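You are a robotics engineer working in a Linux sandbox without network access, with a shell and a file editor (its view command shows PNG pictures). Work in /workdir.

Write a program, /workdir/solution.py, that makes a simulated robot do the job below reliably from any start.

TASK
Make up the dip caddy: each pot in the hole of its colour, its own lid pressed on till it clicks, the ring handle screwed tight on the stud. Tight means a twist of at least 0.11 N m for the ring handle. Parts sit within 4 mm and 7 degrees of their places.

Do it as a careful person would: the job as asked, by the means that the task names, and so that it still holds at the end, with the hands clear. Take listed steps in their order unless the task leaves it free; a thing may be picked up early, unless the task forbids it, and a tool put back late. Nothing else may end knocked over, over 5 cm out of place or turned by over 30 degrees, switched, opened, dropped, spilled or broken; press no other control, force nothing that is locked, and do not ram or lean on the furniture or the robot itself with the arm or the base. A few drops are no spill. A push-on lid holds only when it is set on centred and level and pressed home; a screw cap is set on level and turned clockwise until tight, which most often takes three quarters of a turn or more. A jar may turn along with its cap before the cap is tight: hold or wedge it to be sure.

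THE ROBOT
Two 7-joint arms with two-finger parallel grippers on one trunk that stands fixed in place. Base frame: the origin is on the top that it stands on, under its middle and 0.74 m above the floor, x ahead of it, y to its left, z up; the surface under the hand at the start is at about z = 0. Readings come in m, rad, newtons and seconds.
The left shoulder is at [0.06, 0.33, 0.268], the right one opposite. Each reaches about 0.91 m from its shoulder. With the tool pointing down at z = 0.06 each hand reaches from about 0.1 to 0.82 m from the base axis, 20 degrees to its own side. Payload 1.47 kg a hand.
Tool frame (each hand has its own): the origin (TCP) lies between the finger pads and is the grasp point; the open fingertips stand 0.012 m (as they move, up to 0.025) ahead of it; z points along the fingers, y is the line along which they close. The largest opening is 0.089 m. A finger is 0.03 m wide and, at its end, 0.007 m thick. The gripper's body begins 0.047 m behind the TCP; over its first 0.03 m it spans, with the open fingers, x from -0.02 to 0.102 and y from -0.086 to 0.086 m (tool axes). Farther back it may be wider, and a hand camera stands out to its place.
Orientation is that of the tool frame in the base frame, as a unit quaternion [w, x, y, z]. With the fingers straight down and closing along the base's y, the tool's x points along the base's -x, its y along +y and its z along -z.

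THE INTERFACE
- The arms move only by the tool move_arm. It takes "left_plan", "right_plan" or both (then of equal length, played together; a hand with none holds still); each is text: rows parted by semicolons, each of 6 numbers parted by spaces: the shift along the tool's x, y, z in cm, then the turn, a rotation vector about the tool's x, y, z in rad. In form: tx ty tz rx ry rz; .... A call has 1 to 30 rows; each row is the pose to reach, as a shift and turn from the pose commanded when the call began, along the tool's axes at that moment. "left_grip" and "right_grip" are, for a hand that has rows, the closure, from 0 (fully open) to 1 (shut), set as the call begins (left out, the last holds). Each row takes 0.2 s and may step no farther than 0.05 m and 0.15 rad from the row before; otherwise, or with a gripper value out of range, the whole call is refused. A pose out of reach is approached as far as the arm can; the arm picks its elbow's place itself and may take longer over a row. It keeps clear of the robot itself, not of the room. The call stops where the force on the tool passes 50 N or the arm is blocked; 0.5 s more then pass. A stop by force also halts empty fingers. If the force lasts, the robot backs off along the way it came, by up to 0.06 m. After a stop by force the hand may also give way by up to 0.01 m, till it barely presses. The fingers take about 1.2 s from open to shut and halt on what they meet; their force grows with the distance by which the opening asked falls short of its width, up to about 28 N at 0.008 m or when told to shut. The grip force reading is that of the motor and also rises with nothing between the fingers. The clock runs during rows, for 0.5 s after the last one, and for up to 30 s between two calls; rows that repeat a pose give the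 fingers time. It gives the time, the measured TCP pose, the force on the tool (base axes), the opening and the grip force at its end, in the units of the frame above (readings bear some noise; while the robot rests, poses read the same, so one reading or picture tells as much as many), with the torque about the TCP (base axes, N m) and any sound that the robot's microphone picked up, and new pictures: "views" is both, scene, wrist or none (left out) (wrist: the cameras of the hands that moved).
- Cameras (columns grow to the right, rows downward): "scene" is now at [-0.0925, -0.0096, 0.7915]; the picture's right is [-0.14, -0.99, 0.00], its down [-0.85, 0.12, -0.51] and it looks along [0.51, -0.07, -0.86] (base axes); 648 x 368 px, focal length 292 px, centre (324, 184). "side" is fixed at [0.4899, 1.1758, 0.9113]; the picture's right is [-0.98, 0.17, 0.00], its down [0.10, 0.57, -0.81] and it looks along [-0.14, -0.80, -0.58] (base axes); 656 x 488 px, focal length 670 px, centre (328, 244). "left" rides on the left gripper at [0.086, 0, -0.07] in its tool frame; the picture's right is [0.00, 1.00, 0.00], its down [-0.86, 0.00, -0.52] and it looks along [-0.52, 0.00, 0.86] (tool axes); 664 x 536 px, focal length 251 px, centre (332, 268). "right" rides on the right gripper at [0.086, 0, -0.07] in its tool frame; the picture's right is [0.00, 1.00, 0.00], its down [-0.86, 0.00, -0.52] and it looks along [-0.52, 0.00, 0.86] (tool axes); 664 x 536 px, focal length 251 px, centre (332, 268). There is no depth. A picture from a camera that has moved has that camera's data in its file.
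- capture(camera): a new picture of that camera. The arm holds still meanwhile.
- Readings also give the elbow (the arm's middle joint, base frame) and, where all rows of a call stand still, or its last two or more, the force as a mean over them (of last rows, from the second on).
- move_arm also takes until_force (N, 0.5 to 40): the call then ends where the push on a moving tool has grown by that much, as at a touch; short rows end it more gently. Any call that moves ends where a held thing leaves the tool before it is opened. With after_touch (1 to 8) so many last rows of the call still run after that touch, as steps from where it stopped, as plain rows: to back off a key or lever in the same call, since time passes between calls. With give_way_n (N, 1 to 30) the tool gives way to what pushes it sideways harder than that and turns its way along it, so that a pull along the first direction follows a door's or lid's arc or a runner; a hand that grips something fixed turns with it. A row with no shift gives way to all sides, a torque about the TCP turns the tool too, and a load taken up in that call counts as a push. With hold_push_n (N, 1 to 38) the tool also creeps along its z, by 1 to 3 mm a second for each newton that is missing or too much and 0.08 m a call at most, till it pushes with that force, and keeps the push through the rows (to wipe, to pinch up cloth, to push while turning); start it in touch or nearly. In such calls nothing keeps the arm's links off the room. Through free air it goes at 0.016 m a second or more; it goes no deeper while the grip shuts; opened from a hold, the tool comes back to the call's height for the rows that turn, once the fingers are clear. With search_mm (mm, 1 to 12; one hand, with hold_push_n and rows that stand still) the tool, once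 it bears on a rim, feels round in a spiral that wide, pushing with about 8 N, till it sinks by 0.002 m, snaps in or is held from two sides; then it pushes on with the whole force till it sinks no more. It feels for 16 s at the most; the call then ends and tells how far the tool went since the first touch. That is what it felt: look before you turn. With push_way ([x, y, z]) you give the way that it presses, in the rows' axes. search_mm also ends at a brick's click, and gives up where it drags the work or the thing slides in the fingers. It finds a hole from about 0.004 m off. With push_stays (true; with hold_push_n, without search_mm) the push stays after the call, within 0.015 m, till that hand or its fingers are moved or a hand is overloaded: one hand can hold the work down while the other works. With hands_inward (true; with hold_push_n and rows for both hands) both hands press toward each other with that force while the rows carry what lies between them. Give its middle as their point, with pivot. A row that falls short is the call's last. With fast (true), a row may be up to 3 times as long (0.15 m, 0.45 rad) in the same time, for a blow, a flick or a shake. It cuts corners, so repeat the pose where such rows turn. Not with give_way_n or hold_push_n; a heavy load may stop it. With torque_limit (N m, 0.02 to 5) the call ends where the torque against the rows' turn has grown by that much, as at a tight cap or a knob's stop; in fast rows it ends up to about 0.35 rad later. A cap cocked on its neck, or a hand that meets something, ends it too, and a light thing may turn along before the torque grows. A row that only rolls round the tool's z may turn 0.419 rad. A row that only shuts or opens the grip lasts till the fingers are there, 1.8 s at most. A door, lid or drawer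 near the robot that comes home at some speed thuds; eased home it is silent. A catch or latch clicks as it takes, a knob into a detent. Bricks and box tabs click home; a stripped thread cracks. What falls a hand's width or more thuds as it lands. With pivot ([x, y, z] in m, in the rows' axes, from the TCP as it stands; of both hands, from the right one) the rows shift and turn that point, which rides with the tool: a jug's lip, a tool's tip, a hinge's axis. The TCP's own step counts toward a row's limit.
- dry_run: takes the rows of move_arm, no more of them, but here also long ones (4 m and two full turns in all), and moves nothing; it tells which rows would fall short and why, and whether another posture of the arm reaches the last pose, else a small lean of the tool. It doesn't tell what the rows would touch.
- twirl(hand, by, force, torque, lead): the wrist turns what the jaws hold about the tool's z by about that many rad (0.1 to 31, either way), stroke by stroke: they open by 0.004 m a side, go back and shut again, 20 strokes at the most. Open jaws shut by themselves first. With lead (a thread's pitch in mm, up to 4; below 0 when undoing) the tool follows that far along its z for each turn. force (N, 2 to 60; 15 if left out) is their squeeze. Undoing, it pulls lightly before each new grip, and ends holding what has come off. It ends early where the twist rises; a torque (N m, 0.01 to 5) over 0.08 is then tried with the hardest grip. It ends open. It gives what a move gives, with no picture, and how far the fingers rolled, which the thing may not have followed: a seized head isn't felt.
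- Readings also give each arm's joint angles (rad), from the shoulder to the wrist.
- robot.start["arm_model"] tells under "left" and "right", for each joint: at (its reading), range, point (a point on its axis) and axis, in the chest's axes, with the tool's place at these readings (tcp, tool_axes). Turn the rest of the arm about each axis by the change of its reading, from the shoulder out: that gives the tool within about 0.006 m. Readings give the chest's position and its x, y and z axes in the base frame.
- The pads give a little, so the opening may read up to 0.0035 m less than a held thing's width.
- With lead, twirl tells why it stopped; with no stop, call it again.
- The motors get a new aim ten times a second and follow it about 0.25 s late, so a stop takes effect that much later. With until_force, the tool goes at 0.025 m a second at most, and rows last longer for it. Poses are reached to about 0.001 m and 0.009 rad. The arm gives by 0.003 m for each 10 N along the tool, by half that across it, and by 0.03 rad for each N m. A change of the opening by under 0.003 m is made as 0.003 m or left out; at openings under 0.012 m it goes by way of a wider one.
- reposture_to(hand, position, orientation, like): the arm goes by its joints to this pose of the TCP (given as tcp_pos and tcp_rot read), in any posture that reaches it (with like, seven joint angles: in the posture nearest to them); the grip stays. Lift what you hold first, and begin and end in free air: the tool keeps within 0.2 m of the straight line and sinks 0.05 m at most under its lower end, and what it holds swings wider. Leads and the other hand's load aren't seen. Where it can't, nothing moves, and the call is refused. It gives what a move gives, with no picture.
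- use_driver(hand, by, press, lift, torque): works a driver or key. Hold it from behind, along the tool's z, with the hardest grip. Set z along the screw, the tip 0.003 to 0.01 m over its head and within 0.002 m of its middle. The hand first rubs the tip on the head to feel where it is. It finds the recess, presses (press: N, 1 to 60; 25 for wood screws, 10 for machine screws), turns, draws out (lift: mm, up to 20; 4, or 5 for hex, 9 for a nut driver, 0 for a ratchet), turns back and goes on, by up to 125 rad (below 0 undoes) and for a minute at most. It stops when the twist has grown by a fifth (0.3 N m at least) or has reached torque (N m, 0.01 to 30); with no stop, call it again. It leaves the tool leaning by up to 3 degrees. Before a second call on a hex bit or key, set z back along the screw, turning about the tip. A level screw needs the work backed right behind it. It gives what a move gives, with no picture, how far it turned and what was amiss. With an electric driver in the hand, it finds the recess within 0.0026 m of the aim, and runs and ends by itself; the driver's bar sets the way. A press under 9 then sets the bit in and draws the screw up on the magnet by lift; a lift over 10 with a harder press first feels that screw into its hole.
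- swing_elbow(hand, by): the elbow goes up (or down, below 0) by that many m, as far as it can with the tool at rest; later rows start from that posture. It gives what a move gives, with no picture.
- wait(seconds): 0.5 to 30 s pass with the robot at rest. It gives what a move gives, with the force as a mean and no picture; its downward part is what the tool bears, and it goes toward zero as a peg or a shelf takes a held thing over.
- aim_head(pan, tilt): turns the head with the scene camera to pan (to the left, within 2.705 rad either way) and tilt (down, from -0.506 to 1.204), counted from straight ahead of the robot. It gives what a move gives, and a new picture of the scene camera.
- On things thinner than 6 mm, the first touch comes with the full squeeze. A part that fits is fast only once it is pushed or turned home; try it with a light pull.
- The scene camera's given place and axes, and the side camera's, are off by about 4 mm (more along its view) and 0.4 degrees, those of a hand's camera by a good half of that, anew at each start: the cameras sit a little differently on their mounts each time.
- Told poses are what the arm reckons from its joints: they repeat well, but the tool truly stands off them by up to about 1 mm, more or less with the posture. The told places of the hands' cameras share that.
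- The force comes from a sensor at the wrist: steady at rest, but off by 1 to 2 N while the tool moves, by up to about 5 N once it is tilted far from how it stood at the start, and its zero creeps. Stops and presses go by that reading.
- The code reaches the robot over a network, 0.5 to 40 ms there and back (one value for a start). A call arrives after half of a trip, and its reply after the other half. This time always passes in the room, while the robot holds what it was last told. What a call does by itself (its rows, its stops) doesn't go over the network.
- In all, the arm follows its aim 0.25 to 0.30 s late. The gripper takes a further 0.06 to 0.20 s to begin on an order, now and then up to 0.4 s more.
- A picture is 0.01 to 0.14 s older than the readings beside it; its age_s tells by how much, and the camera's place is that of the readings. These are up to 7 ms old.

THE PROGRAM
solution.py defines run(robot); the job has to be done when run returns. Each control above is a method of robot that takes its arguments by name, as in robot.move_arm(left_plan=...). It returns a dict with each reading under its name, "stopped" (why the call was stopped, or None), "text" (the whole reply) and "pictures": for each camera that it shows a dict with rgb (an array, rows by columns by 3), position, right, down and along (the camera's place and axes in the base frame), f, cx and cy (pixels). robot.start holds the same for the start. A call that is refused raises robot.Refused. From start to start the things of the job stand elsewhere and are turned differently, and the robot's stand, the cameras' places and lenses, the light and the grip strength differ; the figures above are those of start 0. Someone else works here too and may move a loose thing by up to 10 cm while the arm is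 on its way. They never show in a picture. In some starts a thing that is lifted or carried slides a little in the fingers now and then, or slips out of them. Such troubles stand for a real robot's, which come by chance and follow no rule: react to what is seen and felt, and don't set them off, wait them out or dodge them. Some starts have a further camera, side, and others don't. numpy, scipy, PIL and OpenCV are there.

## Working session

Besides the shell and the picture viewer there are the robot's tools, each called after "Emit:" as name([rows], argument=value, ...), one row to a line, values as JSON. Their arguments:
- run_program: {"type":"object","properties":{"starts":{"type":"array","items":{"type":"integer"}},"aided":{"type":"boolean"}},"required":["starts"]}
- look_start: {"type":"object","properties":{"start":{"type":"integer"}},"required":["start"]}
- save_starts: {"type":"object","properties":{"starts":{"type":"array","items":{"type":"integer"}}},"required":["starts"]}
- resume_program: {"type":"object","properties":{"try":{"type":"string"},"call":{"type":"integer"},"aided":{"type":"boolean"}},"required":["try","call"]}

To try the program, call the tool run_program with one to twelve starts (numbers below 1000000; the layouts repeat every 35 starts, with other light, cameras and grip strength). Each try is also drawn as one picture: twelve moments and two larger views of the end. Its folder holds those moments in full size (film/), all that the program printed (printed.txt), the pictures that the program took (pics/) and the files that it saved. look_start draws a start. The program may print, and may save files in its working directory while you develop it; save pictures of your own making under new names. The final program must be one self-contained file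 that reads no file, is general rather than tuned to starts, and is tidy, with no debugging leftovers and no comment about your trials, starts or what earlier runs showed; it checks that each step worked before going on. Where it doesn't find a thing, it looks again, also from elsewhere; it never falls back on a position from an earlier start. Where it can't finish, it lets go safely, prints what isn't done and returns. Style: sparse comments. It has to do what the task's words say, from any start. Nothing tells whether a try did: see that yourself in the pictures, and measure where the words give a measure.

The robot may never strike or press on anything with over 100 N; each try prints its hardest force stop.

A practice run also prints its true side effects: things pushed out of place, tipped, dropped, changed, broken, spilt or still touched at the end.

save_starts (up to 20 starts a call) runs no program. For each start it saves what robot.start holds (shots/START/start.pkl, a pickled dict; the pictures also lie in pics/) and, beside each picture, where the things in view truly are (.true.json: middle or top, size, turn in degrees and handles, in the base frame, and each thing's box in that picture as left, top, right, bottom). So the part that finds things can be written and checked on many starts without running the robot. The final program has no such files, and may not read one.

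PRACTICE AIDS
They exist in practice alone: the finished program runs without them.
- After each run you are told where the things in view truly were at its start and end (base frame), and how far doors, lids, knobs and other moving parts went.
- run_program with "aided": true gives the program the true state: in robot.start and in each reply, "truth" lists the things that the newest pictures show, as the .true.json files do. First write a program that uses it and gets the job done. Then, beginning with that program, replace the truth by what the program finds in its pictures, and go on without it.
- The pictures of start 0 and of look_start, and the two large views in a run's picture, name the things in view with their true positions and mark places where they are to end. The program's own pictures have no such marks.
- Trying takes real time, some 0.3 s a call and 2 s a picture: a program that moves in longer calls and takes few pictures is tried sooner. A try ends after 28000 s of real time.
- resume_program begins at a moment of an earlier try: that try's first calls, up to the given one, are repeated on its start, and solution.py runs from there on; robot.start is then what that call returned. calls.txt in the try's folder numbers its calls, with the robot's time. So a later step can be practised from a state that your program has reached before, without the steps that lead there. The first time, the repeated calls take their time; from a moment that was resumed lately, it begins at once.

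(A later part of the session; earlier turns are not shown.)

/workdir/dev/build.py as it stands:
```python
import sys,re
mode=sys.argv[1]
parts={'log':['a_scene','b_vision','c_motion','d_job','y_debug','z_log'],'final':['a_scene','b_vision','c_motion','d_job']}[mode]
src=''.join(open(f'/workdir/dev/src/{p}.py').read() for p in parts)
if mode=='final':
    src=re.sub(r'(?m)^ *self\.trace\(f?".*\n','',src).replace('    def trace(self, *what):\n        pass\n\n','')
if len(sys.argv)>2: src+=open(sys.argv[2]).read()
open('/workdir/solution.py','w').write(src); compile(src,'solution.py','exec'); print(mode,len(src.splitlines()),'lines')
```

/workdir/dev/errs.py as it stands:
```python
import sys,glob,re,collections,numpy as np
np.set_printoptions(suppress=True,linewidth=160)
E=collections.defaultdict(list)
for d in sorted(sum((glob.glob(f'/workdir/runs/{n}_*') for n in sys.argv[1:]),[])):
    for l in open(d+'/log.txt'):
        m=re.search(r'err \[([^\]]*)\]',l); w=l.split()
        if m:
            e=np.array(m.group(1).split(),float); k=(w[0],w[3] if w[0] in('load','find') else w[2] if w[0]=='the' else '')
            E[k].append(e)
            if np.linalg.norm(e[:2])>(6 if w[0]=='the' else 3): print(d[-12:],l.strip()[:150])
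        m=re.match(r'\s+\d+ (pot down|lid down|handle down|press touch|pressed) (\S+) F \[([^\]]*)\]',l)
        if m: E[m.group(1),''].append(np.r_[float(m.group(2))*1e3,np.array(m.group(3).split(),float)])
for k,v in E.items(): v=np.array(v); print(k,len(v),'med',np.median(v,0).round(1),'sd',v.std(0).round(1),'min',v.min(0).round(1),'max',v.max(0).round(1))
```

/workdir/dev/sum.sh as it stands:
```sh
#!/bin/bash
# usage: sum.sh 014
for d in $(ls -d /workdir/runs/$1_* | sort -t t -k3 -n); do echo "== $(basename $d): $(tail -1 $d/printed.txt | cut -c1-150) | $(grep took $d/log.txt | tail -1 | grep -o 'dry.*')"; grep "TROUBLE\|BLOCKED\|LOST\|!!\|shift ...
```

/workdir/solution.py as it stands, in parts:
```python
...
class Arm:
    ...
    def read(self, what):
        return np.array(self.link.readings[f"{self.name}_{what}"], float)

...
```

Emit:
run_program(starts=[1009,1010,148,150,151,152,153,154,155,156,157,158], aided=true)

```text
start 1009: the program ran to its end; ended at 665 s after 433 calls; force stops 0; side effects: none; picture: runs/045_start1009/film.png
truly, at the start (base frame, m): black dip caddy middle [0.242, -0.028, 0.019], turned 91.0 degrees; garlic dip pot middle [0.036, 0.174, 0.02], turned 104.0 degrees; hot dip pot middle [0.119, 0.193, 0.02], turned -157.0 degrees; herb dip pot middle [0.346, 0.403, 0.02], turned -158.0 degrees; almond dip pot middle [0.32, 0.255, 0.02], turned -24.0 degrees; gravy dip pot middle [0.22, 0.217, 0.02], turned -173.0 degrees; mustard dip pot middle [0.513, 0.223, 0.02], turned 15.0 degrees; white dip lid middle [0.207, -0.446, 0.005], turned -62.0 degrees; red dip lid middle [0.3, -0.32, 0.005], turned -71.0 degrees; green dip lid middle [0.202, -0.342, 0.005], turned 142.0 degrees; orange dip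 lid middle [0.391, -0.338, 0.005], turned -38.0 degrees; brown dip lid middle [0.354, -0.219, 0.005], turned 34.0 degrees; yellow dip lid middle [0.015, -0.197, 0.005], turned -29.0 degrees; ring handle middle [0.394, -0.467, 0.01], turned 80.0 degrees; leaflet middle [0.539, -0.045, 0.133], turned -93.0 degrees
truly, at the end (base frame, m): black dip caddy middle [0.242, -0.028, 0.019], turned 91.0 degrees; garlic dip pot middle [0.2, -0.108, 0.026], turned 144.0 degrees; hot dip pot middle [0.196, -0.028, 0.026], turned -158.0 degrees; herb dip pot middle [0.196, 0.051, 0.026], turned 122.0 degrees; almond dip pot middle [0.287, -0.108, 0.026], turned -64.0 degrees; gravy dip pot middle [0.287, -0.026, 0.026], turned 166.0 degrees; mustard dip pot middle [0.284, 0.052, 0.026], turned -125.0 degrees; white dip lid middle [0.2, -0.108, 0.044], turned 38.0 degrees; red dip lid middle [0.196, -0.028, 0.044], turned -32.0 degrees; green dip lid middle [0.196, 0.051, 0.044], turned -158.0 degrees; orange dip lid middle [0.287, -0.108, 0.044], turned 2.0 degrees; brown dip lid middle [0.287, -0.026, 0.044], turned 34.0 degrees; yellow dip lid middle [0.284, 0.052, 0.044], turned -50.0 degrees; ring handle middle [0.242, -0.028, 0.088], turned -88.0 degrees
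The caddy is made up.

start 1010: the program ran to its end; ended at 771 s after 481 calls; force stops 0; side effects: none; picture: runs/045_start1010/film.png
truly, at the start (base frame, m): black dip caddy middle [0.265, -0.169, 0.019], turned -95.0 degrees; garlic dip pot middle [0.206, 0.099, 0.02], turned -155.0 degrees; hot dip pot middle [0.103, 0.064, 0.02], turned -31.0 degrees; herb dip pot middle [0.457, 0.074, 0.02], turned -76.0 degrees; almond dip pot middle [0.179, 0.227, 0.02], turned 107.0 degrees; gravy dip pot middle [0.094, -0.025, 0.02], turned 62.0 degrees; mustard dip pot middle [0.295, 0.054, 0.02], turned -78.0 degrees; white dip lid middle [0.09, -0.537, 0.005], turned -14.0 degrees; red dip lid middle [0.236, -0.664, 0.005], turned -5.0 degrees; green dip lid middle [0.306, -0.522, 0.005], turned 103.0 degrees; orange dip lid middle [0.094, -0.425, 0.005], turned 156.0 degrees; brown dip lid middle [0.076, -0.225, 0.005], turned 119.0 degrees; yellow dip lid middle [0.279, -0.401, 0.005], turned -92.0 degrees; ring handle middle [0.463, -0.554, 0.01], turned -67.0 degrees; leaflet middle [0.508, -0.275, 0.133], turned -88.0 degrees
truly, at the end (base frame, m): black dip caddy middle [0.265, -0.169, 0.019], turned -95.0 degrees; garlic dip pot middle [0.315, -0.093, 0.026], turned -177.0 degrees; hot dip pot middle [0.311, -0.171, 0.026], turned -73.0 degrees; herb dip pot middle [0.303, -0.252, 0.026], turned -95.0 degrees; almond dip pot middle [0.228, -0.087, 0.026], turned 89.0 degrees; gravy dip pot middle [0.22, -0.163, 0.026], turned 125.0 degrees; mustard dip pot middle [0.215, -0.244, 0.026], turned -119.0 degrees; white dip lid middle [0.315, -0.093, 0.044], turned 99.0 degrees; red dip lid middle [0.311, -0.171, 0.044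], turned 94.0 degrees; green dip lid middle [0.303, -0.252, 0.044], turned -177.0 degrees; orange dip lid middle [0.228, -0.087, 0.044], turned -84.0 degrees; brown dip lid middle [0.22, -0.163, 0.044], turned 81.0 degrees; yellow dip lid middle [0.215, -0.244, 0.044], turned -32.0 degrees; ring handle middle [0.265, -0.169, 0.088], turned 86.0 degrees
The caddy is made up.

start 148: the program ran to its end; ended at 646 s after 407 calls; force stops 0; side effects: none; picture: runs/045_start148/film.png
truly, at the start (base frame, m): black dip caddy middle [0.29, 0.15, 0.019], turned -90.0 degrees; garlic dip pot middle [0.266, 0.478, 0.02], turned 9.0 degrees; hot dip pot middle [0.066, 0.137, 0.02], turned -61.0 degrees; herb dip pot middle [0.399, 0.427, 0.02], turned -87.0 degrees; almond dip pot middle [0.287, 0.387, 0.02], turned -36.0 degrees; gravy dip pot middle [0.433, 0.242, 0.02], turned 149.0 degrees; mustard dip pot middle [0.502, 0.465, 0.02], turned -69.0 degrees; white dip lid middle [0.103, -0.032, 0.005], turned -130.0 degrees; red dip lid middle [0.197, -0.183, 0.005], turned 11.0 degrees; green dip lid middle [0.301, -0.053, 0.005], turned -117.0 degrees; orange dip lid middle [0.401, -0.093, 0.005], turned -91.0 degrees; brown dip lid middle [0.407, -0.288, 0.005], turned 118.0 degrees; yellow dip lid middle [0.451, -0.187, 0.005], turned 130.0 degrees; ring handle middle [0.435, 0.023, 0.01], turned 151.0 degrees; leaflet middle [0.593, 0.189, 0.133], turned -92.0 degrees
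truly, at the end (base frame, m): black dip caddy middle [0.29, 0.15, 0.019], turned -90.0 degrees; garlic dip pot middle [0.333, 0.228, 0.026], turned -50.0 degrees; hot dip pot middle [0.335, 0.149, 0.026], turned -21.0 degrees; herb dip pot middle [0.335, 0.069, 0.026], turned -146.0 degrees; almond dip pot middle [0.246, 0.23, 0.026], turned -76.0 degrees; gravy dip pot middle [0.245, 0.149, 0.026], turned 148.0 degrees; mustard dip pot middle [0.246, 0.07, 0.026], turned -129.0 degrees; white dip lid middle [0.333, 0.228, 0.044], turned -90.0 degrees; red dip lid middle [0.335, 0.149, 0.044], turned 52.0 degrees; green dip lid middle [0.335, 0.069, 0.044], turned -116.0 degrees; orange dip lid middle [0.246, 0.23, 0.044], turned -71.0 degrees; brown dip lid middle [0.245, 0.149, 0.044], turned 158.0 degrees; yellow dip lid middle [0.246, 0.07, 0.044], turned 170.0 degrees; ring handle middle [0.29, 0.15, 0.088], turned 89.0 degrees
The caddy is made up.

start 150: the program ran to its end; ended at 671 s after 422 calls; force stops 0; side effects: none; picture: runs/045_start150/film.png
truly, at the start (base frame, m): black dip caddy middle [0.261, -0.01, 0.019], turned -91.0 degrees; garlic dip pot middle [0.311, 0.191, 0.02], turned 164.0 degrees; hot dip pot middle [0.415, 0.027, 0.02], turned 26.0 degrees; herb dip pot middle [0.204, 0.313, 0.02], turned 167.0 degrees; almond dip pot middle [0.552, 0.252, 0.02], turned 27.0 degrees; gravy dip pot middle [0.395, 0.171, 0.02], turned 30.0 degrees; mustard dip pot middle [0.314, 0.384, 0.02], turned -43.0 degrees; white dip lid middle [0.521, -0.329, 0.005], turned 15.0 degrees; red dip lid middle [0.315, -0.463, 0.005], turned 94.0 degrees; green dip lid middle [0.071, -0.186, 0.005], turned 81.0 degrees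; orange dip lid middle [0.425, -0.31, 0.005], turned -88.0 degrees; brown dip lid middle [0.189, -0.195, 0.005], turned -90.0 degrees; yellow dip lid middle [0.403, -0.134, 0.005], turned 0.0 degrees; ring handle middle [0.27, -0.306, 0.01], turned 75.0 degrees; leaflet middle [0.58, -0.028, 0.133], turned -89.0 degrees
truly, at the end (base frame, m): black dip caddy middle [0.261, -0.01, 0.019], turned -91.0 degrees; garlic dip pot middle [0.308, 0.069, 0.026], turned 143.0 degrees; hot dip pot middle [0.306, -0.01, 0.026], turned 26.0 degrees; herb dip pot middle [0.304, -0.089, 0.026], turned 108.0 degrees; almond dip pot middle [0.218, 0.07, 0.026], turned -112.0 degrees; gravy dip pot middle [0.215, -0.008, 0.026], turned 10.0 degrees; mustard dip pot middle [0.215, -0.09, 0.026], turned -123.0 degrees; white dip lid middle [0.308, 0.069, 0.044], turned 115.0 degrees; red dip lid middle [0.306, -0.01, 0.044], turned 174.0 degrees; green dip lid middle [0.304, -0.089, 0.044], turned 41.0 degrees; orange dip lid middle [0.218, 0.07, 0.044], turned -28.0 degrees; brown dip lid middle [0.215, -0.008, 0.044], turned -50.0 degrees; yellow dip lid middle [0.215, -0.09, 0.044], turned -20.0 degrees; ring handle middle [0.261, -0.01, 0.088], turned -91.0 degrees
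The caddy is made up.

start 151: the program ran to its end; ended at 639 s after 461 calls; force stops 0; side effects: none; picture: runs/045_start151/film.png
truly, at the start (base frame, m): black dip caddy middle [0.29, -0.05, 0.019], turned -90.0 degrees; garlic dip pot middle [0.226, 0.131, 0.02], turned 177.0 degrees; hot dip pot middle [0.108, 0.183, 0.02], turned 23.0 degrees; herb dip pot middle [0.234, 0.25, 0.02], turned -82.0 degrees; almond dip pot middle [0.357, 0.148, 0.02], turned 9.0 degrees; gravy dip pot middle [0.2, 0.339, 0.02], turned -75.0 degrees; mustard dip pot middle [0.439, -0.102, 0.02], turned -146.0 degrees; white dip lid middle [0.324, -0.269, 0.005], turned 89.0 degrees; red dip lid middle [0.489, -0.394, 0.005], turned -71.0 degrees; green dip lid middle [0.125, 0.085, 0.005], turned -179.0 degrees; orange dip lid middle [0.191, -0.395, 0.005], turned -151.0 degrees; brown dip lid middle [0.445, -0.285, 0.005], turned 8.0 degrees; yellow dip lid middle [0.128, -0.191, 0.005], turned 169.0 degrees; ring handle middle [0.372, -0.498, 0.01], turned -87.0 degrees; leaflet middle [0.599, -0.066, 0.133], turned -91.0 degrees
truly, at the end (base frame, m): black dip caddy middle [0.29, -0.051, 0.019], turned -90.0 degrees; hot dip pot middle [0.335, -0.052, 0.026], turned 64.0 degrees; herb dip pot middle [0.334, -0.131, 0.026], turned -121.0 degrees; almond dip pot middle [0.246, 0.028, 0.026], turned -11.0 degrees; gravy dip pot middle [0.245, -0.052, 0.026], turned -136.0 degrees; mustard dip pot middle [0.247, -0.132, 0.026], turned -167.0 degrees; white dip lid middle [0.334, 0.028, 0.044], turned 129.0 degrees; red dip lid middle [0.335, -0.052, 0.044], turned -10.0 degrees; green dip lid middle [0.334, -0.131, 0.044], turned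 161.0 degrees; orange dip lid middle [0.246, 0.028, 0.044], turned -71.0 degrees; brown dip lid middle [0.245, -0.052, 0.044], turned 88.0 degrees; yellow dip lid middle [0.247, -0.132, 0.044], turned 149.0 degrees; ring handle middle [0.29, -0.051, 0.088], turned -90.0 degrees
The caddy is made up.

start 152: the program ran to its end; ended at 690 s after 427 calls; force stops 0; side effects: none; picture: runs/045_start152/film.png
truly, at the start (base frame, m): black dip caddy middle [0.29, -0.05, 0.019], turned -90.0 degrees; garlic dip pot middle [0.152, 0.098, 0.02], turned -72.0 degrees; hot dip pot middle [0.374, 0.212, 0.02], turned -37.0 degrees; herb dip pot middle [0.395, 0.312, 0.02], turned 92.0 degrees; almond dip pot middle [0.428, 0.011, 0.02], turned -102.0 degrees; gravy dip pot middle [0.142, 0.184, 0.02], turned 97.0 degrees; mustard dip pot middle [0.346, 0.13, 0.02], turned -99.0 degrees; white dip lid middle [0.277, -0.244, 0.005], turned -44.0 degrees; red dip lid middle [0.374, -0.386, 0.005], turned -125.0 degrees; green dip lid middle [0.176, -0.37, 0.005], turned -32.0 degrees; orange dip lid middle [0.09, -0.059, 0.005], turned -3.0 degrees; brown dip lid middle [0.17, -0.493, 0.005], turned -127.0 degrees; yellow dip lid middle [0.426, -0.287, 0.005], turned -78.0 degrees; ring handle middle [0.549, -0.505, 0.01], turned 170.0 degrees; leaflet middle [0.579, -0.05, 0.133], turned -90.0 degrees
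truly, at the end (base frame, m): black dip caddy middle [0.29, -0.05, 0.019], turned -90.0 degrees; garlic dip pot middle [0.334, 0.029, 0.026], turned -52.0 degrees; hot dip pot middle [0.336, -0.049, 0.026], turned -77.0 degrees; herb dip pot middle [0.335, -0.131, 0.026], turned 32.0 degrees; almond dip pot middle [0.247, 0.03, 0.026], turned -122.0 degrees; gravy dip pot middle [0.246, -0.051, 0.026], turned 97.0 degrees; mustard dip pot middle [0.247, -0.13, 0.026], turned -120.0 degrees; white dip lid middle [0.334, 0.029, 0.044], turned -4.0 degrees; red dip lid middle [0.336, -0.049, 0.044], turned -65.0 degrees; green dip lid middle [0.335, -0.131, 0.044], turned 28.0 degrees; orange dip lid middle [0.247, 0.03, 0.044], turned -4.0 degrees; brown dip lid middle [0.246, -0.051, 0.044], turned -27.0 degrees; yellow dip lid middle [0.247, -0.13, 0.044], turned -19.0 degrees; ring handle middle [0.29, -0.05, 0.088], turned -90.0 degrees
The caddy is made up.

start 153: the program ran to its end; ended at 629 s after 396 calls; force stops 0; side effects: none; picture: runs/045_start153/film.png
truly, at the start (base frame, m): black dip caddy middle [0.318, 0.005, 0.019], turned -8.0 degrees; garlic dip pot middle [0.269, 0.317, 0.02], turned -68.0 degrees; hot dip pot middle [0.026, 0.227, 0.02], turned -40.0 degrees; herb dip pot middle [0.437, 0.292, 0.02], turned 166.0 degrees; almond dip pot middle [0.115, -0.107, 0.02], turned -26.0 degrees; gravy dip pot middle [0.157, 0.164, 0.02], turned -91.0 degrees; mustard dip pot middle [0.331, 0.208, 0.02], turned -166.0 degrees; white dip lid middle [0.418, -0.268, 0.005], turned 150.0 degrees; red dip lid middle [0.357, -0.387, 0.005], turned -49.0 degrees; green dip lid middle [0.187, -0.298, 0.005], turned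 87.0 degrees; orange dip lid middle [0.086, -0.202, 0.005], turned -15.0 degrees; brown dip lid middle [0.232, -0.179, 0.005], turned -171.0 degrees; yellow dip lid middle [0.273, -0.331, 0.005], turned -93.0 degrees; ring handle middle [0.436, -0.522, 0.01], turned -113.0 degrees; leaflet middle [0.593, -0.043, 0.133], turned -88.0 degrees
truly, at the end (base frame, m): black dip caddy middle [0.318, 0.005, 0.019], turned -8.0 degrees; garlic dip pot middle [0.246, 0.057, 0.026], turned -129.0 degrees; hot dip pot middle [0.324, 0.049, 0.026], turned 20.0 degrees; herb dip pot middle [0.403, 0.036, 0.026], turned 126.0 degrees; almond dip pot middle [0.232, -0.029, 0.026], turned -6.0 degrees; gravy dip pot middle [0.312, -0.041, 0.026], turned -92.0 degrees; mustard dip pot middle [0.39, -0.051, 0.026], turned 174.0 degrees; white dip lid middle [0.246, 0.057, 0.044], turned -150.0 degrees; red dip lid middle [0.324, 0.049, 0.044], turned 11.0 degrees; green dip lid middle [0.403, 0.036, 0.044], turned 67.0 degrees; orange dip lid middle [0.232, -0.029, 0.044], turned -34.0 degrees; brown dip lid middle [0.312, -0.041, 0.044], turned -171.0 degrees; yellow dip lid middle [0.39, -0.051, 0.044], turned -53.0 degrees; ring handle middle [0.318, 0.005, 0.088], turned 172.0 degrees
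The caddy is made up.

start 154: the program ran to its end; ended at 667 s after 440 calls; force stops 0; side effects: none; picture: runs/045_start154/film.png
truly, at the start (base frame, m): black dip caddy middle [0.286, 0.047, 0.019], turned -91.0 degrees; garlic dip pot middle [0.31, 0.295, 0.02], turned 12.0 degrees; hot dip pot middle [0.334, 0.221, 0.02], turned 14.0 degrees; herb dip pot middle [0.21, 0.249, 0.02], turned -133.0 degrees; almond dip pot middle [0.417, 0.41, 0.02], turned -133.0 degrees; gravy dip pot middle [0.236, 0.415, 0.02], turned 158.0 degrees; mustard dip pot middle [0.428, 0.243, 0.02], turned 137.0 degrees; white dip lid middle [0.406, -0.211, 0.005], turned -94.0 degrees; red dip lid middle [0.267, -0.354, 0.005], turned 42.0 degrees; green dip lid middle [0.43, 0.146, 0.005], turned -104.0 degrees; orange dip lid middle [0.465, -0.311, 0.005], turned -103.0 degrees; brown dip lid middle [0.401, -0.134, 0.005], turned 80.0 degrees; yellow dip lid middle [0.316, -0.173, 0.005], turned 79.0 degrees; ring handle middle [0.184, -0.215, 0.01], turned 44.0 degrees; leaflet middle [0.581, 0.035, 0.133], turned -89.0 degrees
truly, at the end (base frame, m): black dip caddy middle [0.286, 0.047, 0.019], turned -91.0 degrees; garlic dip pot middle [0.331, 0.126, 0.026], turned -9.0 degrees; hot dip pot middle [0.331, 0.046, 0.026], turned 34.0 degrees; herb dip pot middle [0.329, -0.035, 0.026], turned -153.0 degrees; almond dip pot middle [0.243, 0.125, 0.026], turned 167.0 degrees; gravy dip pot middle [0.242, 0.048, 0.026], turned 77.0 degrees; mustard dip pot middle [0.242, -0.034, 0.026], turned 57.0 degrees; white dip lid middle [0.331, 0.126, 0.044], turned -56.0 degrees; red dip lid middle [0.331, 0.046, 0.044], turned 82.0 degrees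; green dip lid middle [0.329, -0.035, 0.044], turned 156.0 degrees; orange dip lid middle [0.243, 0.125, 0.044], turned -43.0 degrees; brown dip lid middle [0.242, 0.048, 0.044], turned 60.0 degrees; yellow dip lid middle [0.242, -0.034, 0.044], turned 99.0 degrees; ring handle middle [0.286, 0.047, 0.088], turned 89.0 degrees
The caddy is made up.

start 155: the program ran to its end; ended at 799 s after 595 calls; force stops 0; side effects: none; picture: runs/045_start155/film.png
truly, at the start (base frame, m): black dip caddy middle [0.251, -0.099, 0.019], turned -4.0 degrees; garlic dip pot middle [0.184, 0.293, 0.02], turned 2.0 degrees; hot dip pot middle [0.336, 0.076, 0.02], turned -107.0 degrees; herb dip pot middle [0.293, 0.155, 0.02], turned -103.0 degrees; almond dip pot middle [0.201, 0.087, 0.02], turned -125.0 degrees; gravy dip pot middle [0.532, 0.212, 0.02], turned -165.0 degrees; mustard dip pot middle [0.453, 0.057, 0.02], turned -83.0 degrees; white dip lid middle [0.277, -0.526, 0.005], turned -177.0 degrees; red dip lid middle [0.4, -0.538, 0.005], turned -71.0 degrees; green dip lid middle [0.144, -0.247, 0.005], turned -9.0 degrees; orange dip lid middle [0.396, -0.377, 0.005], turned -20.0 degrees; brown dip lid middle [0.374, -0.282, 0.005], turned -64.0 degrees; yellow dip lid middle [0.271, -0.35, 0.005], turned 108.0 degrees; ring handle middle [0.57, -0.429, 0.01], turned -165.0 degrees; leaflet middle [0.598, -0.081, 0.133], turned -90.0 degrees
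truly, at the end (base frame, m): black dip caddy middle [0.251, -0.098, 0.019], turned -4.0 degrees; garlic dip pot middle [0.174, -0.051, 0.026], turned -58.0 degrees; hot dip pot middle [0.254, -0.054, 0.026], turned -126.0 degrees; herb dip pot middle [0.335, -0.06, 0.026], turned -123.0 degrees; almond dip pot middle [0.168, -0.137, 0.026], turned -145.0 degrees; gravy dip pot middle [0.249, -0.143, 0.026], turned 135.0 degrees; mustard dip pot middle [0.328, -0.148, 0.026], turned -83.0 degrees; white dip lid middle [0.174, -0.051, 0.044], turned -57.0 degrees; red dip lid middle [0.254, -0.054, 0.044], turned 8.0 degrees; green dip lid middle [0.335, -0.06, 0.044], turned 91.0 degrees; orange dip lid middle [0.168, -0.137, 0.044], turned 60.0 degrees; brown dip lid middle [0.249, -0.143, 0.044], turned -23.0 degrees; yellow dip lid middle [0.328, -0.148, 0.044], turned 148.0 degrees; ring handle middle [0.251, -0.098, 0.088], turned 176.0 degrees
The caddy is made up.

start 156: the program ran to its end; ended at 780 s after 620 calls; force stops 0; side effects: none; picture: runs/045_start156/film.png
truly, at the start (base frame, m): black dip caddy middle [0.238, -0.084, 0.019], turned -19.0 degrees; garlic dip pot middle [0.063, 0.094, 0.02], turned 78.0 degrees; hot dip pot middle [0.364, 0.337, 0.02], turned -72.0 degrees; herb dip pot middle [0.188, 0.262, 0.02], turned -133.0 degrees; almond dip pot middle [0.309, 0.148, 0.02], turned -41.0 degrees; gravy dip pot middle [0.452, 0.284, 0.02], turned -135.0 degrees; mustard dip pot middle [0.008, 0.222, 0.02], turned -67.0 degrees; white dip lid middle [0.223, -0.4, 0.005], turned 3.0 degrees; red dip lid middle [0.337, -0.361, 0.005], turned 87.0 degrees; green dip lid middle [0.233, -0.285, 0.005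], turned -138.0 degrees; orange dip lid middle [0.538, -0.468, 0.005], turned -129.0 degrees; brown dip lid middle [-0.015, -0.236, 0.005], turned -109.0 degrees; yellow dip lid middle [0.373, -0.476, 0.005], turned 141.0 degrees; ring handle middle [0.491, -0.326, 0.01], turned 62.0 degrees; leaflet middle [0.543, -0.037, 0.133], turned -92.0 degrees
truly, at the end (base frame, m): black dip caddy middle [0.238, -0.084, 0.019], turned -19.0 degrees; garlic dip pot middle [0.177, -0.017, 0.026], turned 58.0 degrees; almond dip pot middle [0.148, -0.099, 0.026], turned -81.0 degrees; white dip lid middle [0.177, -0.017, 0.044], turned 103.0 degrees; red dip lid middle [0.253, -0.041, 0.044], turned 146.0 degrees; green dip lid middle [0.328, -0.069, 0.044], turned -138.0 degrees; orange dip lid middle [0.148, -0.099, 0.044], turned -29.0 degrees; brown dip lid middle [0.223, -0.126, 0.044], turned 131.0 degrees; yellow dip lid middle [0.299, -0.152, 0.044], turned -159.0 degrees; ring handle middle [0.238, -0.084, 0.088], turned -19.0 degrees
The caddy is made up.

start 157: the program ran to its end; ended at 618 s after 392 calls; force stops 0; side effects: none; picture: runs/045_start157/film.png
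truly, at the start (base frame, m): black dip caddy middle [0.328, 0.272, 0.019], turned -84.0 degrees; garlic dip pot middle [0.484, 0.671, 0.02], turned -172.0 degrees; hot dip pot middle [0.113, 0.455, 0.02], turned 119.0 degrees; herb dip pot middle [0.389, 0.547, 0.02], turned -85.0 degrees; almond dip pot middle [0.246, 0.594, 0.02], turned -166.0 degrees; gravy dip pot middle [0.221, 0.507, 0.02], turned -77.0 degrees; mustard dip pot middle [0.34, 0.47, 0.02], turned -99.0 degrees; white dip lid middle [0.35, 0.019, 0.005], turned -7.0 degrees; red dip lid middle [0.245, 0.045, 0.005], turned -110.0 degrees; green dip lid middle [0.337, -0.101, 0.005], turned 157.0 degrees; orange dip lid middle [0.537, -0.114, 0.005], turned 104.0 degrees; brown dip lid middle [0.155, 0.054, 0.005], turned 144.0 degrees; yellow dip lid middle [0.095, -0.046, 0.005], turned -84.0 degrees; ring handle middle [0.483, -0.023, 0.01], turned -89.0 degrees; leaflet middle [0.597, 0.318, 0.133], turned -92.0 degrees
truly, at the end (base frame, m): black dip caddy middle [0.329, 0.272, 0.019], turned -84.0 degrees; garlic dip pot middle [0.364, 0.355, 0.026], turned 148.0 degrees; hot dip pot middle [0.373, 0.275, 0.026], turned 40.0 degrees; herb dip pot middle [0.379, 0.197, 0.026], turned -146.0 degrees; almond dip pot middle [0.276, 0.347, 0.026], turned 134.0 degrees; gravy dip pot middle [0.284, 0.268, 0.026], turned -137.0 degrees; mustard dip pot middle [0.292, 0.188, 0.026], turned -159.0 degrees; white dip lid middle [0.364, 0.355, 0.044], turned 53.0 degrees; red dip lid middle [0.373, 0.275, 0.044], turned -91.0 degrees; green dip lid middle [0.379, 0.197, 0.044], turned 176.0 degrees; orange dip lid middle [0.276, 0.347, 0.044], turned 157.0 degrees; brown dip lid middle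 [0.284, 0.268, 0.044], turned -136.0 degrees; yellow dip lid middle [0.292, 0.188, 0.044], turned -61.0 degrees; ring handle middle [0.329, 0.272, 0.088], turned -84.0 degrees
The caddy is made up.

start 158: the program ran to its end; ended at 633 s after 415 calls; force stops 0; side effects: none; picture: runs/045_start158/film.png
truly, at the start (base frame, m): black dip caddy middle [0.284, 0.145, 0.019], turned -92.0 degrees; garlic dip pot middle [0.174, 0.391, 0.02], turned -26.0 degrees; hot dip pot middle [0.097, 0.09, 0.02], turned -96.0 degrees; herb dip pot middle [0.484, 0.394, 0.02], turned 25.0 degrees; almond dip pot middle [0.244, 0.503, 0.02], turned 41.0 degrees; gravy dip pot middle [0.27, 0.367, 0.02], turned -52.0 degrees; mustard dip pot middle [0.357, 0.457, 0.02], turned -115.0 degrees; white dip lid middle [0.454, -0.298, 0.005], turned 125.0 degrees; red dip lid middle [0.278, -0.08, 0.005], turned 87.0 degrees; green dip lid middle [0.148, -0.061, 0.005], turned 99.0 degrees; orange dip lid middle [0.414, -0.17, 0.005], turned 9.0 degrees; brown dip lid middle [0.429, -0.011, 0.005], turned -165.0 degrees; yellow dip lid middle [0.205, -0.23, 0.005], turned 87.0 degrees; ring handle middle [0.362, -0.284, 0.01], turned -4.0 degrees; leaflet middle [0.594, 0.122, 0.133], turned -87.0 degrees
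truly, at the end (base frame, m): black dip caddy middle [0.283, 0.144, 0.019], turned -92.0 degrees; garlic dip pot middle [0.328, 0.222, 0.026], turned -86.0 degrees; hot dip pot middle [0.327, 0.143, 0.026], turned -56.0 degrees; herb dip pot middle [0.326, 0.063, 0.026], turned -15.0 degrees; almond dip pot middle [0.242, 0.225, 0.026], turned -39.0 degrees; gravy dip pot middle [0.238, 0.144, 0.026], turned -112.0 degrees; mustard dip pot middle [0.238, 0.064, 0.026], turned 165.0 degrees; white dip lid middle [0.328, 0.222, 0.044], turned -175.0 degrees; red dip lid middle [0.327, 0.143, 0.044], turned 87.0 degrees; green dip lid middle [0.326, 0.063, 0.044], turned 99.0 degrees; orange dip lid middle [0.242, 0.225, 0.044], turned 49.0 degrees; brown dip lid middle [0.238, 0.144, 0.044], turned 174.0 degrees; yellow dip lid middle [0.238, 0.064, 0.044], turned 127.0 degrees; ring handle middle [0.283, 0.144, 0.088], turned 88.0 degrees
The caddy is made up.
```

```bash
cd /workdir && dev/sum.sh 045 170 10; python3 dev/errs.py 045
```

```text
== 045_start148: The caddy is made up. | dry 74 real 653
== 045_start150: The caddy is made up. | dry 81 real 669
== 045_start151: The caddy is made up. | dry 122 real 662
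   !! 280.4 move_arm None stopped in row 1 (right hand): the held thing left the tool; the commanded pose is now the measured one
   !! 422.2 move_arm None stopped in row 1 (right hand): the held thing left the tool; the commanded pose is now the measured one
== 045_start152: The caddy is made up. | dry 76 real 686
   BLOCKED 542 the right hand did not get there: it fell short goal r 0.55 b 66 z 0.19 tw 44 p 0
== 045_start153: The caddy is made up. | dry 66 real 646
== 045_start154: The caddy is made up. | dry 92 real 687
TROUBLE 261 s: the right hand did not get down: it fell short
== 045_start155: The caddy is made up. | dry 209 real 884
TROUBLE 346 s: the left hand did not get down: it fell short
   !! 559.7 move_arm None stopped in row 3 (right hand): the held thing left the tool; the commanded pose is now the measured one
   LOST the ring handle [0.345 0.085 0.09 ] 0.0
TROUBLE 560 s: the ring handle slipped out of the fingers
== 045_start156: The caddy is made up. | dry 252 real 837
   WARN caddy gone?
== 045_start157: The caddy is made up. | dry 65 real 647
   !! 312.1 move_arm None stopped in row 1 (left hand): the held thing left the tool; the commanded pose is now the measured one
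== 045_start158: The caddy is made up. | dry 74 real 646
== 045_start1009: The caddy is made up. | dry 98 real 685
== 045_start1010: The caddy is made up. | dry 87 real 838
TROUBLE 99 s: the white pot is not below the hand
TROUBLE 606 s: the ring handle does not go into its place
TROUBLE 636 s: the ring handle is not where it was
45_start1009 load the ring handle moved [-1.5  0.6  3.3] err [-3.7  2.9 -2.2] tilt 0
045_start150 load the ring handle moved [-0.3  0.2  1.1] err [-1.7  2.5 -1.4] tilt 0
045_start151 load the ring handle moved [-1.  -0.   2.5] err [-3.1  3.  -2.4] tilt 0
045_start153 load the ring handle moved [-0.4  0.   2.3] err [-4.3 -0.1 -1.7] tilt 0
045_start155 load the ring handle moved [-0.4  0.7  2. ] err [-2.8  4.5 -2.6] tilt 2
045_start157 load the ring handle moved [-1.4 -0.5  2.8] err [-4.2  1.1 -3. ] tilt 1
('the', 'pot') 84 med [0.2 0.  0. ] sd [0.8 0.9 0. ] min [-2.6 -4.1  0. ] max [2.3 3.2 0. ]
('the', 'lid') 84 med [-0.2 -0.1  0. ] sd [0.7 0.8 0. ] min [-2.  -1.6 -0. ] max [ 1.8  2.9 -0. ]
('the', 'handle') 14 med [-0.1  0.   0. ] sd [1.2 1.3 0. ] min [-2.3 -3.4  0. ] max [2.  1.8 0. ]
('find', 'pot') 144 med [ 0.2 -0.1  0. ] sd [0.5 0.5 0. ] min [-1.3 -1.4  0. ] max [2.  1.4 0. ]
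('load', 'pot') 72 med [ 0.2 -0.1 -0.3] sd [0.6 0.4 0.4] min [-1.3 -1.  -1.2] max [1.7 1.2 0.8]
('caddy', '') 302 med [ 0.  -0.1] sd [0.5 0.4] min [-1.5 -0.8] max [1.2 1.2]
('pot down', '') 72 med [-0.4 -0.1  0.   0.2] sd [0.4 0.3 0.4 0.3] min [-1.3 -1.  -0.6 -0.8] max [1.2 0.6 1.  1. ]
('find', 'lid') 146 med [0. 0. 0.] sd [0.6 0.6 0. ] min [-1.4 -1.5  0. ] max [1.7 1.9 0. ]
('load', 'lid') 75 med [0.  0.  0.2] sd [0.6 0.6 0.5] min [-1.2 -1.4 -1.3] max [1.8 1.9 1.5]
('lid down', '') 72 med [-0.  -0.1  0.   0.6] sd [0.5 0.3 0.3 0.3] min [-1.2 -1.  -0.6 -0.4] max [0.9 0.8 0.9 1.3]
('press touch', '') 72 med [-0.1 -0.2 -0.1  0.8] sd [0.3 0.3 0.3 0.3] min [-1.1 -0.9 -0.6 -0.1] max [0.5 0.4 0.8 1.5]
('pressed', '') 72 med [-2.  -3.2 -2.8 20.4] sd [0.5 1.3 2.7 4. ] min [-4.  -6.  -7.3 10.1] max [-1.3 -0.6  5.2 29.1]
('find', 'handle') 30 med [0.2 0.4 0. ] sd [0.9 0.8 0. ] min [-2.7 -1.7 -0. ] max [ 1.9  2.2 -0. ]
('load', 'handle') 42 med [-0.2  0.2 -0.3] sd [1.5 1.4 0.9] min [-4.3 -2.6 -3. ] max [1.7 4.5 0.6]
('handle down', '') 20 med [-0.8  0.   0.4  0.1] sd [3.8 0.7 1.  0.9] min [-1.1 -0.9 -1.3 -2.7] max [7.1 2.7 3.7 0.9]
```

```bash
cd /workdir && grep -n "" runs/045_start1010/log.txt | sed -n '/took the ring handle/,$p' | cut -c1-170 | head -70; echo; grep -B4 -A8 "did not get down" runs/045_start154/log.txt | cut -c1-170; grep -B4 -A8 "did not get down" runs/045_start155/log.txt | cut -c1-170; grep -B6 -A8 "caddy gone" runs/045_start156/log.txt | cut -c1-170
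```

```text
130:540 took the ring handle right r 0.46 twist 53 pitch 55 w 0.0082 dry 75 real 722
131:   load the ring handle moved [-0.1  0.8  0.2] err [ 1.4 -2.6 -1.5] tilt 0
132:   find the ring handle True [ 0.3599  0.0339 -0.    ] moved [-0.5  2.2 -0. ] err [-0.1 -0.1 -0. ] tilt 0
133:569 took the ring handle right r 0.47 twist -20 pitch 0 w 0.0055 dry 78 real 752
134:   load the ring handle moved [-0.2  0.2  0.1] err [-0.1 -0.2  0.3] tilt 0
135:   load the ring handle moved [0. 0. 0.] err [-1.  -2.1 -3. ] tilt 3
136:   caddy [-0.5 -0.  -1.5] err [-0.3  0.2]
137:   579 handle felt -0.0016 F [ 0.1  0.5 -0.1] M [-0.15  0.    0.02]
138:   585 handle down 0.0071 F [-0.1  0.5  0.1] M [-0.08  0.    0.02]
139:   588 handle down 0.0070 F [0.  0.4 0.2] M [-0.08  0.02  0.03]
140:   591 handle down 0.0070 F [-0.1  0.4  0.1] M [-0.08  0.02  0.01]
141:   594 handle down 0.0068 F [-0.3  0.6  0.3] M [-0.13  0.    0.01]
142:   596 handle down 0.0069 F [0.  0.2 0. ] M [-0.01  0.    0.03]
143:   599 handle down 0.0069 F [-0.1  0.7 -0.1] M [-0.1  -0.02  0.02]
144:   602 handle down 0.0069 F [0.1 0.4 0.1] M [-0.08  0.    0.02]
145:   605 handle down 0.0070 F [0.  0.7 0.3] M [-0.1   0.02  0.02]
146:TROUBLE 606 s: the ring handle does not go into its place
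147:   load the ring handle moved [ 4.8 -0.4 -0.1] err [ 0.9  2.6 -1.1] tilt 3
148:   find the ring handle True [ 0.2808  0.0327 -0.    ] moved [ 0.6  1.5 -0. ] err [-0.2 -0.3 -0. ] tilt 0
149:TROUBLE 636 s: the ring handle is not where it was
150:   find the ring handle True [ 0.2812  0.033  -0.    ] moved [ 0.4  0.3 -0. ] err [ 0.2  0.  -0. ] tilt 0
151:647 took the ring handle left r 0.37 twist -68 pitch 0 w 0.0055 dry 87 real 838
152:   load the ring handle moved [ 0.4  0.2 -0. ] err [ 0.5 -0.2 -0.3] tilt 0
153:   load the ring handle moved [0. 0. 0.] err [ 0.2 -0.8 -0.1] tilt 1
154:   caddy [-0.   0.2 -0.2] err [0.2 0.4]
155:   656 handle felt 0.0010 F [-0.2  0.1  1.1] M [ 0.09 -0.08  0.02]
156:   663 handle down -0.0010 F [-0.1 -0.7  0.7] M [ 0.09 -0.02  0.  ]
157:   671 stroke 1.11 None -0.0002 F [ 0.8 -1.1  3.7] M [0.08 0.01 0.04]
158:   683 stroke 4.25 None -0.0007 F [0.1 0.5 3.4] M [0.05 0.   0.04]
159:   695 stroke 7.39 None -0.0007 F [-0.4  0.7  3.3] M [0.08 0.02 0.03]
160:   707 stroke 10.53 None -0.0006 F [0.  0.2 3.5] M [0.07 0.02 0.02]
161:   719 stroke 13.67 None -0.0008 F [1.2 1.4 3.1] M [0.1  0.   0.02]
162:   731 stroke 16.81 None -0.0008 F [0.  1.  2.9] M [0.05 0.05 0.04]
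163:   742 stroke 18.62 stopped in row 14 (left hand): the torque grew by the amount asked; the commanded pose is now the measured one -0.0002 F [-0.1 -0.1  1.1] M [ 0.02
164:   742 tighten 0.1300 F [-0.2 -0.5  0.7] M [ 0.05 -0.02  0.13]
165:   743 tighten 0.1500 F [-0.3 -0.5  0.8] M [ 0.06 -0.01  0.15]
166:   744 tighten 0.1700 F [-0.3 -0.5  0.8] M [ 0.05 -0.02  0.17]
167:   745 tighten 0.1600 F [-0.1 -0.7  0.6] M [0.07 0.   0.16]
168:   746 tighten 0.1700 F [ 0.  -0.5  0.6] M [0.06 0.01 0.17]
169:   747 tighten 0.1800 F [ 0.  -0.4  0.7] M [0.04 0.01 0.18]
170:   748 tighten 0.1700 F [ 0.  -0.6  0.6] M [0.06 0.01 0.17]
171:   749 tighten 0.1900 F [-0.1 -0.3  0.7] M [ 0.03 -0.01  0.19]
172:   750 tighten 0.2000 F [-0.1 -0.5  0.8] M [0.06 0.   0.2 ]
173:   751 tighten 0.1800 F [-0.1 -0.4  0.7] M [ 0.04 -0.01  0.18]
174:   752 tighten 0.2100 F [-0.2 -0.5  0.7] M [ 0.05 -0.01  0.21]
175:   753 tighten 0.2000 F [-0.1 -0.3  0.8] M [ 0.03 -0.01  0.2 ]
176:   754 tighten 0.2000 F [-0.2 -0.3  0.8] M [ 0.04 -0.01  0.2 ]
177:   754 tighten 0.2100 F [-0.2 -0.4  0.6] M [ 0.04 -0.01  0.21]
178:   755 tighten 0.2000 F [-0.3 -0.4  0.7] M [ 0.03 -0.01  0.2 ]
179:   756 tighten 0.2000 F [-0.3 -0.5  0.8] M [ 0.04 -0.01  0.2 ]
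180:   757 tighten 0.2100 F [-0.4 -0.4  0.9] M [ 0.04 -0.03  0.21]
181:   758 tighten 0.1900 F [-0.3 -0.6  0.7] M [ 0.05 -0.01  0.19]
182:   759 tighten 0.2000 F [-0.3 -0.4  0.8] M [ 0.03 -0.02  0.2 ]
183:   760 tighten 0.2900 F [-0.3 -0.3  0.7] M [0.02 0.   0.29]

   find the white lid True [ 0.4058 -0.2114  0.    ] moved [0.1 0.8 0. ] err [-0.2 -0.4  0. ] tilt 0
256 took the white lid right r 0.37 twist 41 pitch 0 w 0.0554 dry 39 real 366
   load the white lid moved [-0.3  0.5 -0.3] err [-0.4 -0.2  0.3] tilt 1
   caddy [ 0.1 -0.1  0.4] err [ 0.6 -0.2]
TROUBLE 261 s: the right hand did not get down: it fell short
   load the white lid moved [ 0.3 -0.3  0.2] err [ 0.1 -0.6 -0.1] tilt 1
   find the white lid True [ 0.2402 -0.1328 -0.    ] moved [ 0.2 -0.1 -0. ] err [ 0.2 -0.8 -0. ] tilt 0
302 took the white lid left r 0.50 twist -6 pitch 0 w 0.0551 dry 64 real 411
   load the white lid moved [ 0.3  0.4 -0.5] err [ 0.4 -0.6  0.7] tilt 1
   caddy [-0.2 -0.1 -0.4] err [ 0.3 -0.1]
   310 lid down 0.0003 F [-0.1 -0.6  0.6] M [0.08 0.   0.01]
   caddy [-0.1 -0.2 -0. ] err [ 0.4 -0.3]
   find the white lid True [0.3317 0.1257 0.041 ] moved [-0.   0.4  0. ] err [-0.3 -0.3  0. ] tilt 0
   find the red lid True [ 0.2548 -0.0522  0.041 ] moved [-0.6  0.3 -0. ] err [-0.2  1.8 -0. ] tilt 0
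   317 press touch 0.0005 F [-0.4 -0.3  1.1] M [ 0.04 -0.03  0.  ]
   320 pressed -0.0015 F [-2.8 -2.8 20.7] M [-0.03  0.11 -0.01]
   find the green lid True [ 0.1437 -0.2475  0.    ] moved [-0.1 -0.1  0. ] err [-0.3 -0.5  0. ] tilt 0
TROUBLE 346 s: the left hand did not get down: it fell short
   find the green lid True [ 0.1432 -0.2473  0.    ] moved [-0.5  0.1  0. ] err [-0.8 -0.3  0. ] tilt 0
378 took the green lid left r 0.58 twist -68 pitch 36 w 0.0551 dry 168 real 572
   load the green lid moved [-1.  -0.2  0.1] err [-0.8 -0.3 -1.3] tilt 0
   caddy [ 0.4 -0.7  0.7] err [ 0.5 -0.1]
   387 lid down -0.0010 F [ 0.2 -0.1  0.5] M [ 0.    0.02 -0.02]
   caddy [-0.1 -0.3 -0.3] err [0.  0.4]
   find the green lid True [ 0.3345 -0.0603  0.041 ] moved [ 0.4 -0.5  0. ] err [-0.5 -0.3  0. ] tilt 0
   397 press touch -0.0003 F [ 0.  -0.2  1.1] M [ 0.03 -0.03 -0.01]
   find the orange lid True [ 0.1485 -0.0991  0.041 ] moved [ 0.3  0.3 -0. ] err [ 0.5 -0.1 -0. ] tilt 0
   476 press touch -0.0006 F [-0.3 -0.3  0.5] M [ 0.   -0.03 -0.01]
   480 pressed -0.0029 F [-3.7 -7.3 27.5] M [-0.33  0.08 -0.02]
   find the brown lid True [-0.0147 -0.2363 -0.    ] moved [ 0.9  0.  -0. ] err [ 0.3 -0.3 -0. ] tilt 0
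495 took the brown lid right r 0.12 twist 6 pitch -24 w 0.0556 dry 235 real 670
   load the brown lid moved [-0.1 -0.8  0.6] err [-0.9 -0.3 -0.4] tilt 0
   WARN caddy gone?
   caddy [ 0.1 -0.5 -0.8] err [-0.3  0.1]
   load the brown lid moved [-0.2  0.3 -0.4] err [-1.2  0.2 -0.6] tilt 0
   524 lid down -0.0011 F [-0.4 -0.2  0.8] M [ 0.02 -0.08 -0.02]
   caddy [-0.4 -0.1 -1.1] err [-0.7  0.5]
   find the brown lid True [ 0.2244 -0.1266  0.041 ] moved [ 1.2 -0.2 -0. ] err [ 0.4  0.4 -0. ] tilt 0
   534 press touch -0.0010 F [-0.7 -0.1  0.6] M [ 0.   -0.07 -0.02]
   538 pressed -0.0034 F [-1.8 -4.7 23.2] M [-0.22  0.06 -0.03]
   find the yellow lid True [ 0.3722 -0.4755 -0.    ] moved [ 0.2 -0.2 -0. ] err [-0.8  0.5 -0. ] tilt 0
```

```bash
cd /workdir && rm -rf dev/src_bak8 && cp -r dev/src dev/src_bak8 && python3 dev/build.py final && cat > dev/lint.py <<'E'
import ast,re,collections
src=open('/workdir/solution.py').read(); t=ast.parse(src)
print('long',[i+1 for i,l in enumerate(src.splitlines()) if len(l)>120],'trailing',[i+1 for i,l in enumerate(src.splitlines()) if l!=l.rstrip()])
words=collections.Counter(re.findall(r'[A-Za-z_]\w*',src))
for n in ast.walk(t):
    if isinstance(n,(ast.FunctionDef,ast.ClassDef)) and words[n.name]<2: print('unused def',n.name)
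    if isinstance(n,(ast.Import,ast.ImportFrom)):
        for a in n.names:
            if words[(a.asname or a.name).split('.')[0]]<2: print('unused import',a.name)
    if isinstance(n,ast.FunctionDef):
        loads={x.id for x in ast.walk(n) if isinstance(x,ast.Name) and isinstance(x.ctx,ast.Load)}
        st={x.id for x in ast.walk(n) if isinstance(x,ast.Name) and isinstance(x.ctx,ast.Store)}|{a.arg for a in n.args.args}
        u=st-loads-{'_','self'}
        if u: print('unused in',n.name,u)
for n in t.body:
    if isinstance(n,ast.Assign):
        for x in ast.walk(n):
            if isinstance(x,ast.Name) and isinstance(x.ctx,ast.Store) and words[x.id]<2: print('unused const',x.id)
attrs=collections.Counter(x.attr for x in ast.walk(t) if isinstance(x,ast.Attribute) and isinstance(x.ctx,ast.Load))
print('attrs never read',{x.attr for x in ast.walk(t) if isinstance(x,ast.Attribute) and isinstance(x.ctx,ast.Store) and not attrs[x.attr]})
print('suspicious',re.findall(r'(?i)truth|debug|dbg|open\(|pickle|start \d|trial run|self\.trace\(f?"',src))
E
python3 dev/lint.py; cp solution.py dev/final_v2.py
```

```text
final 1761 lines
long [] trailing []
unused def __str__
attrs never read set()
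suspicious []
```

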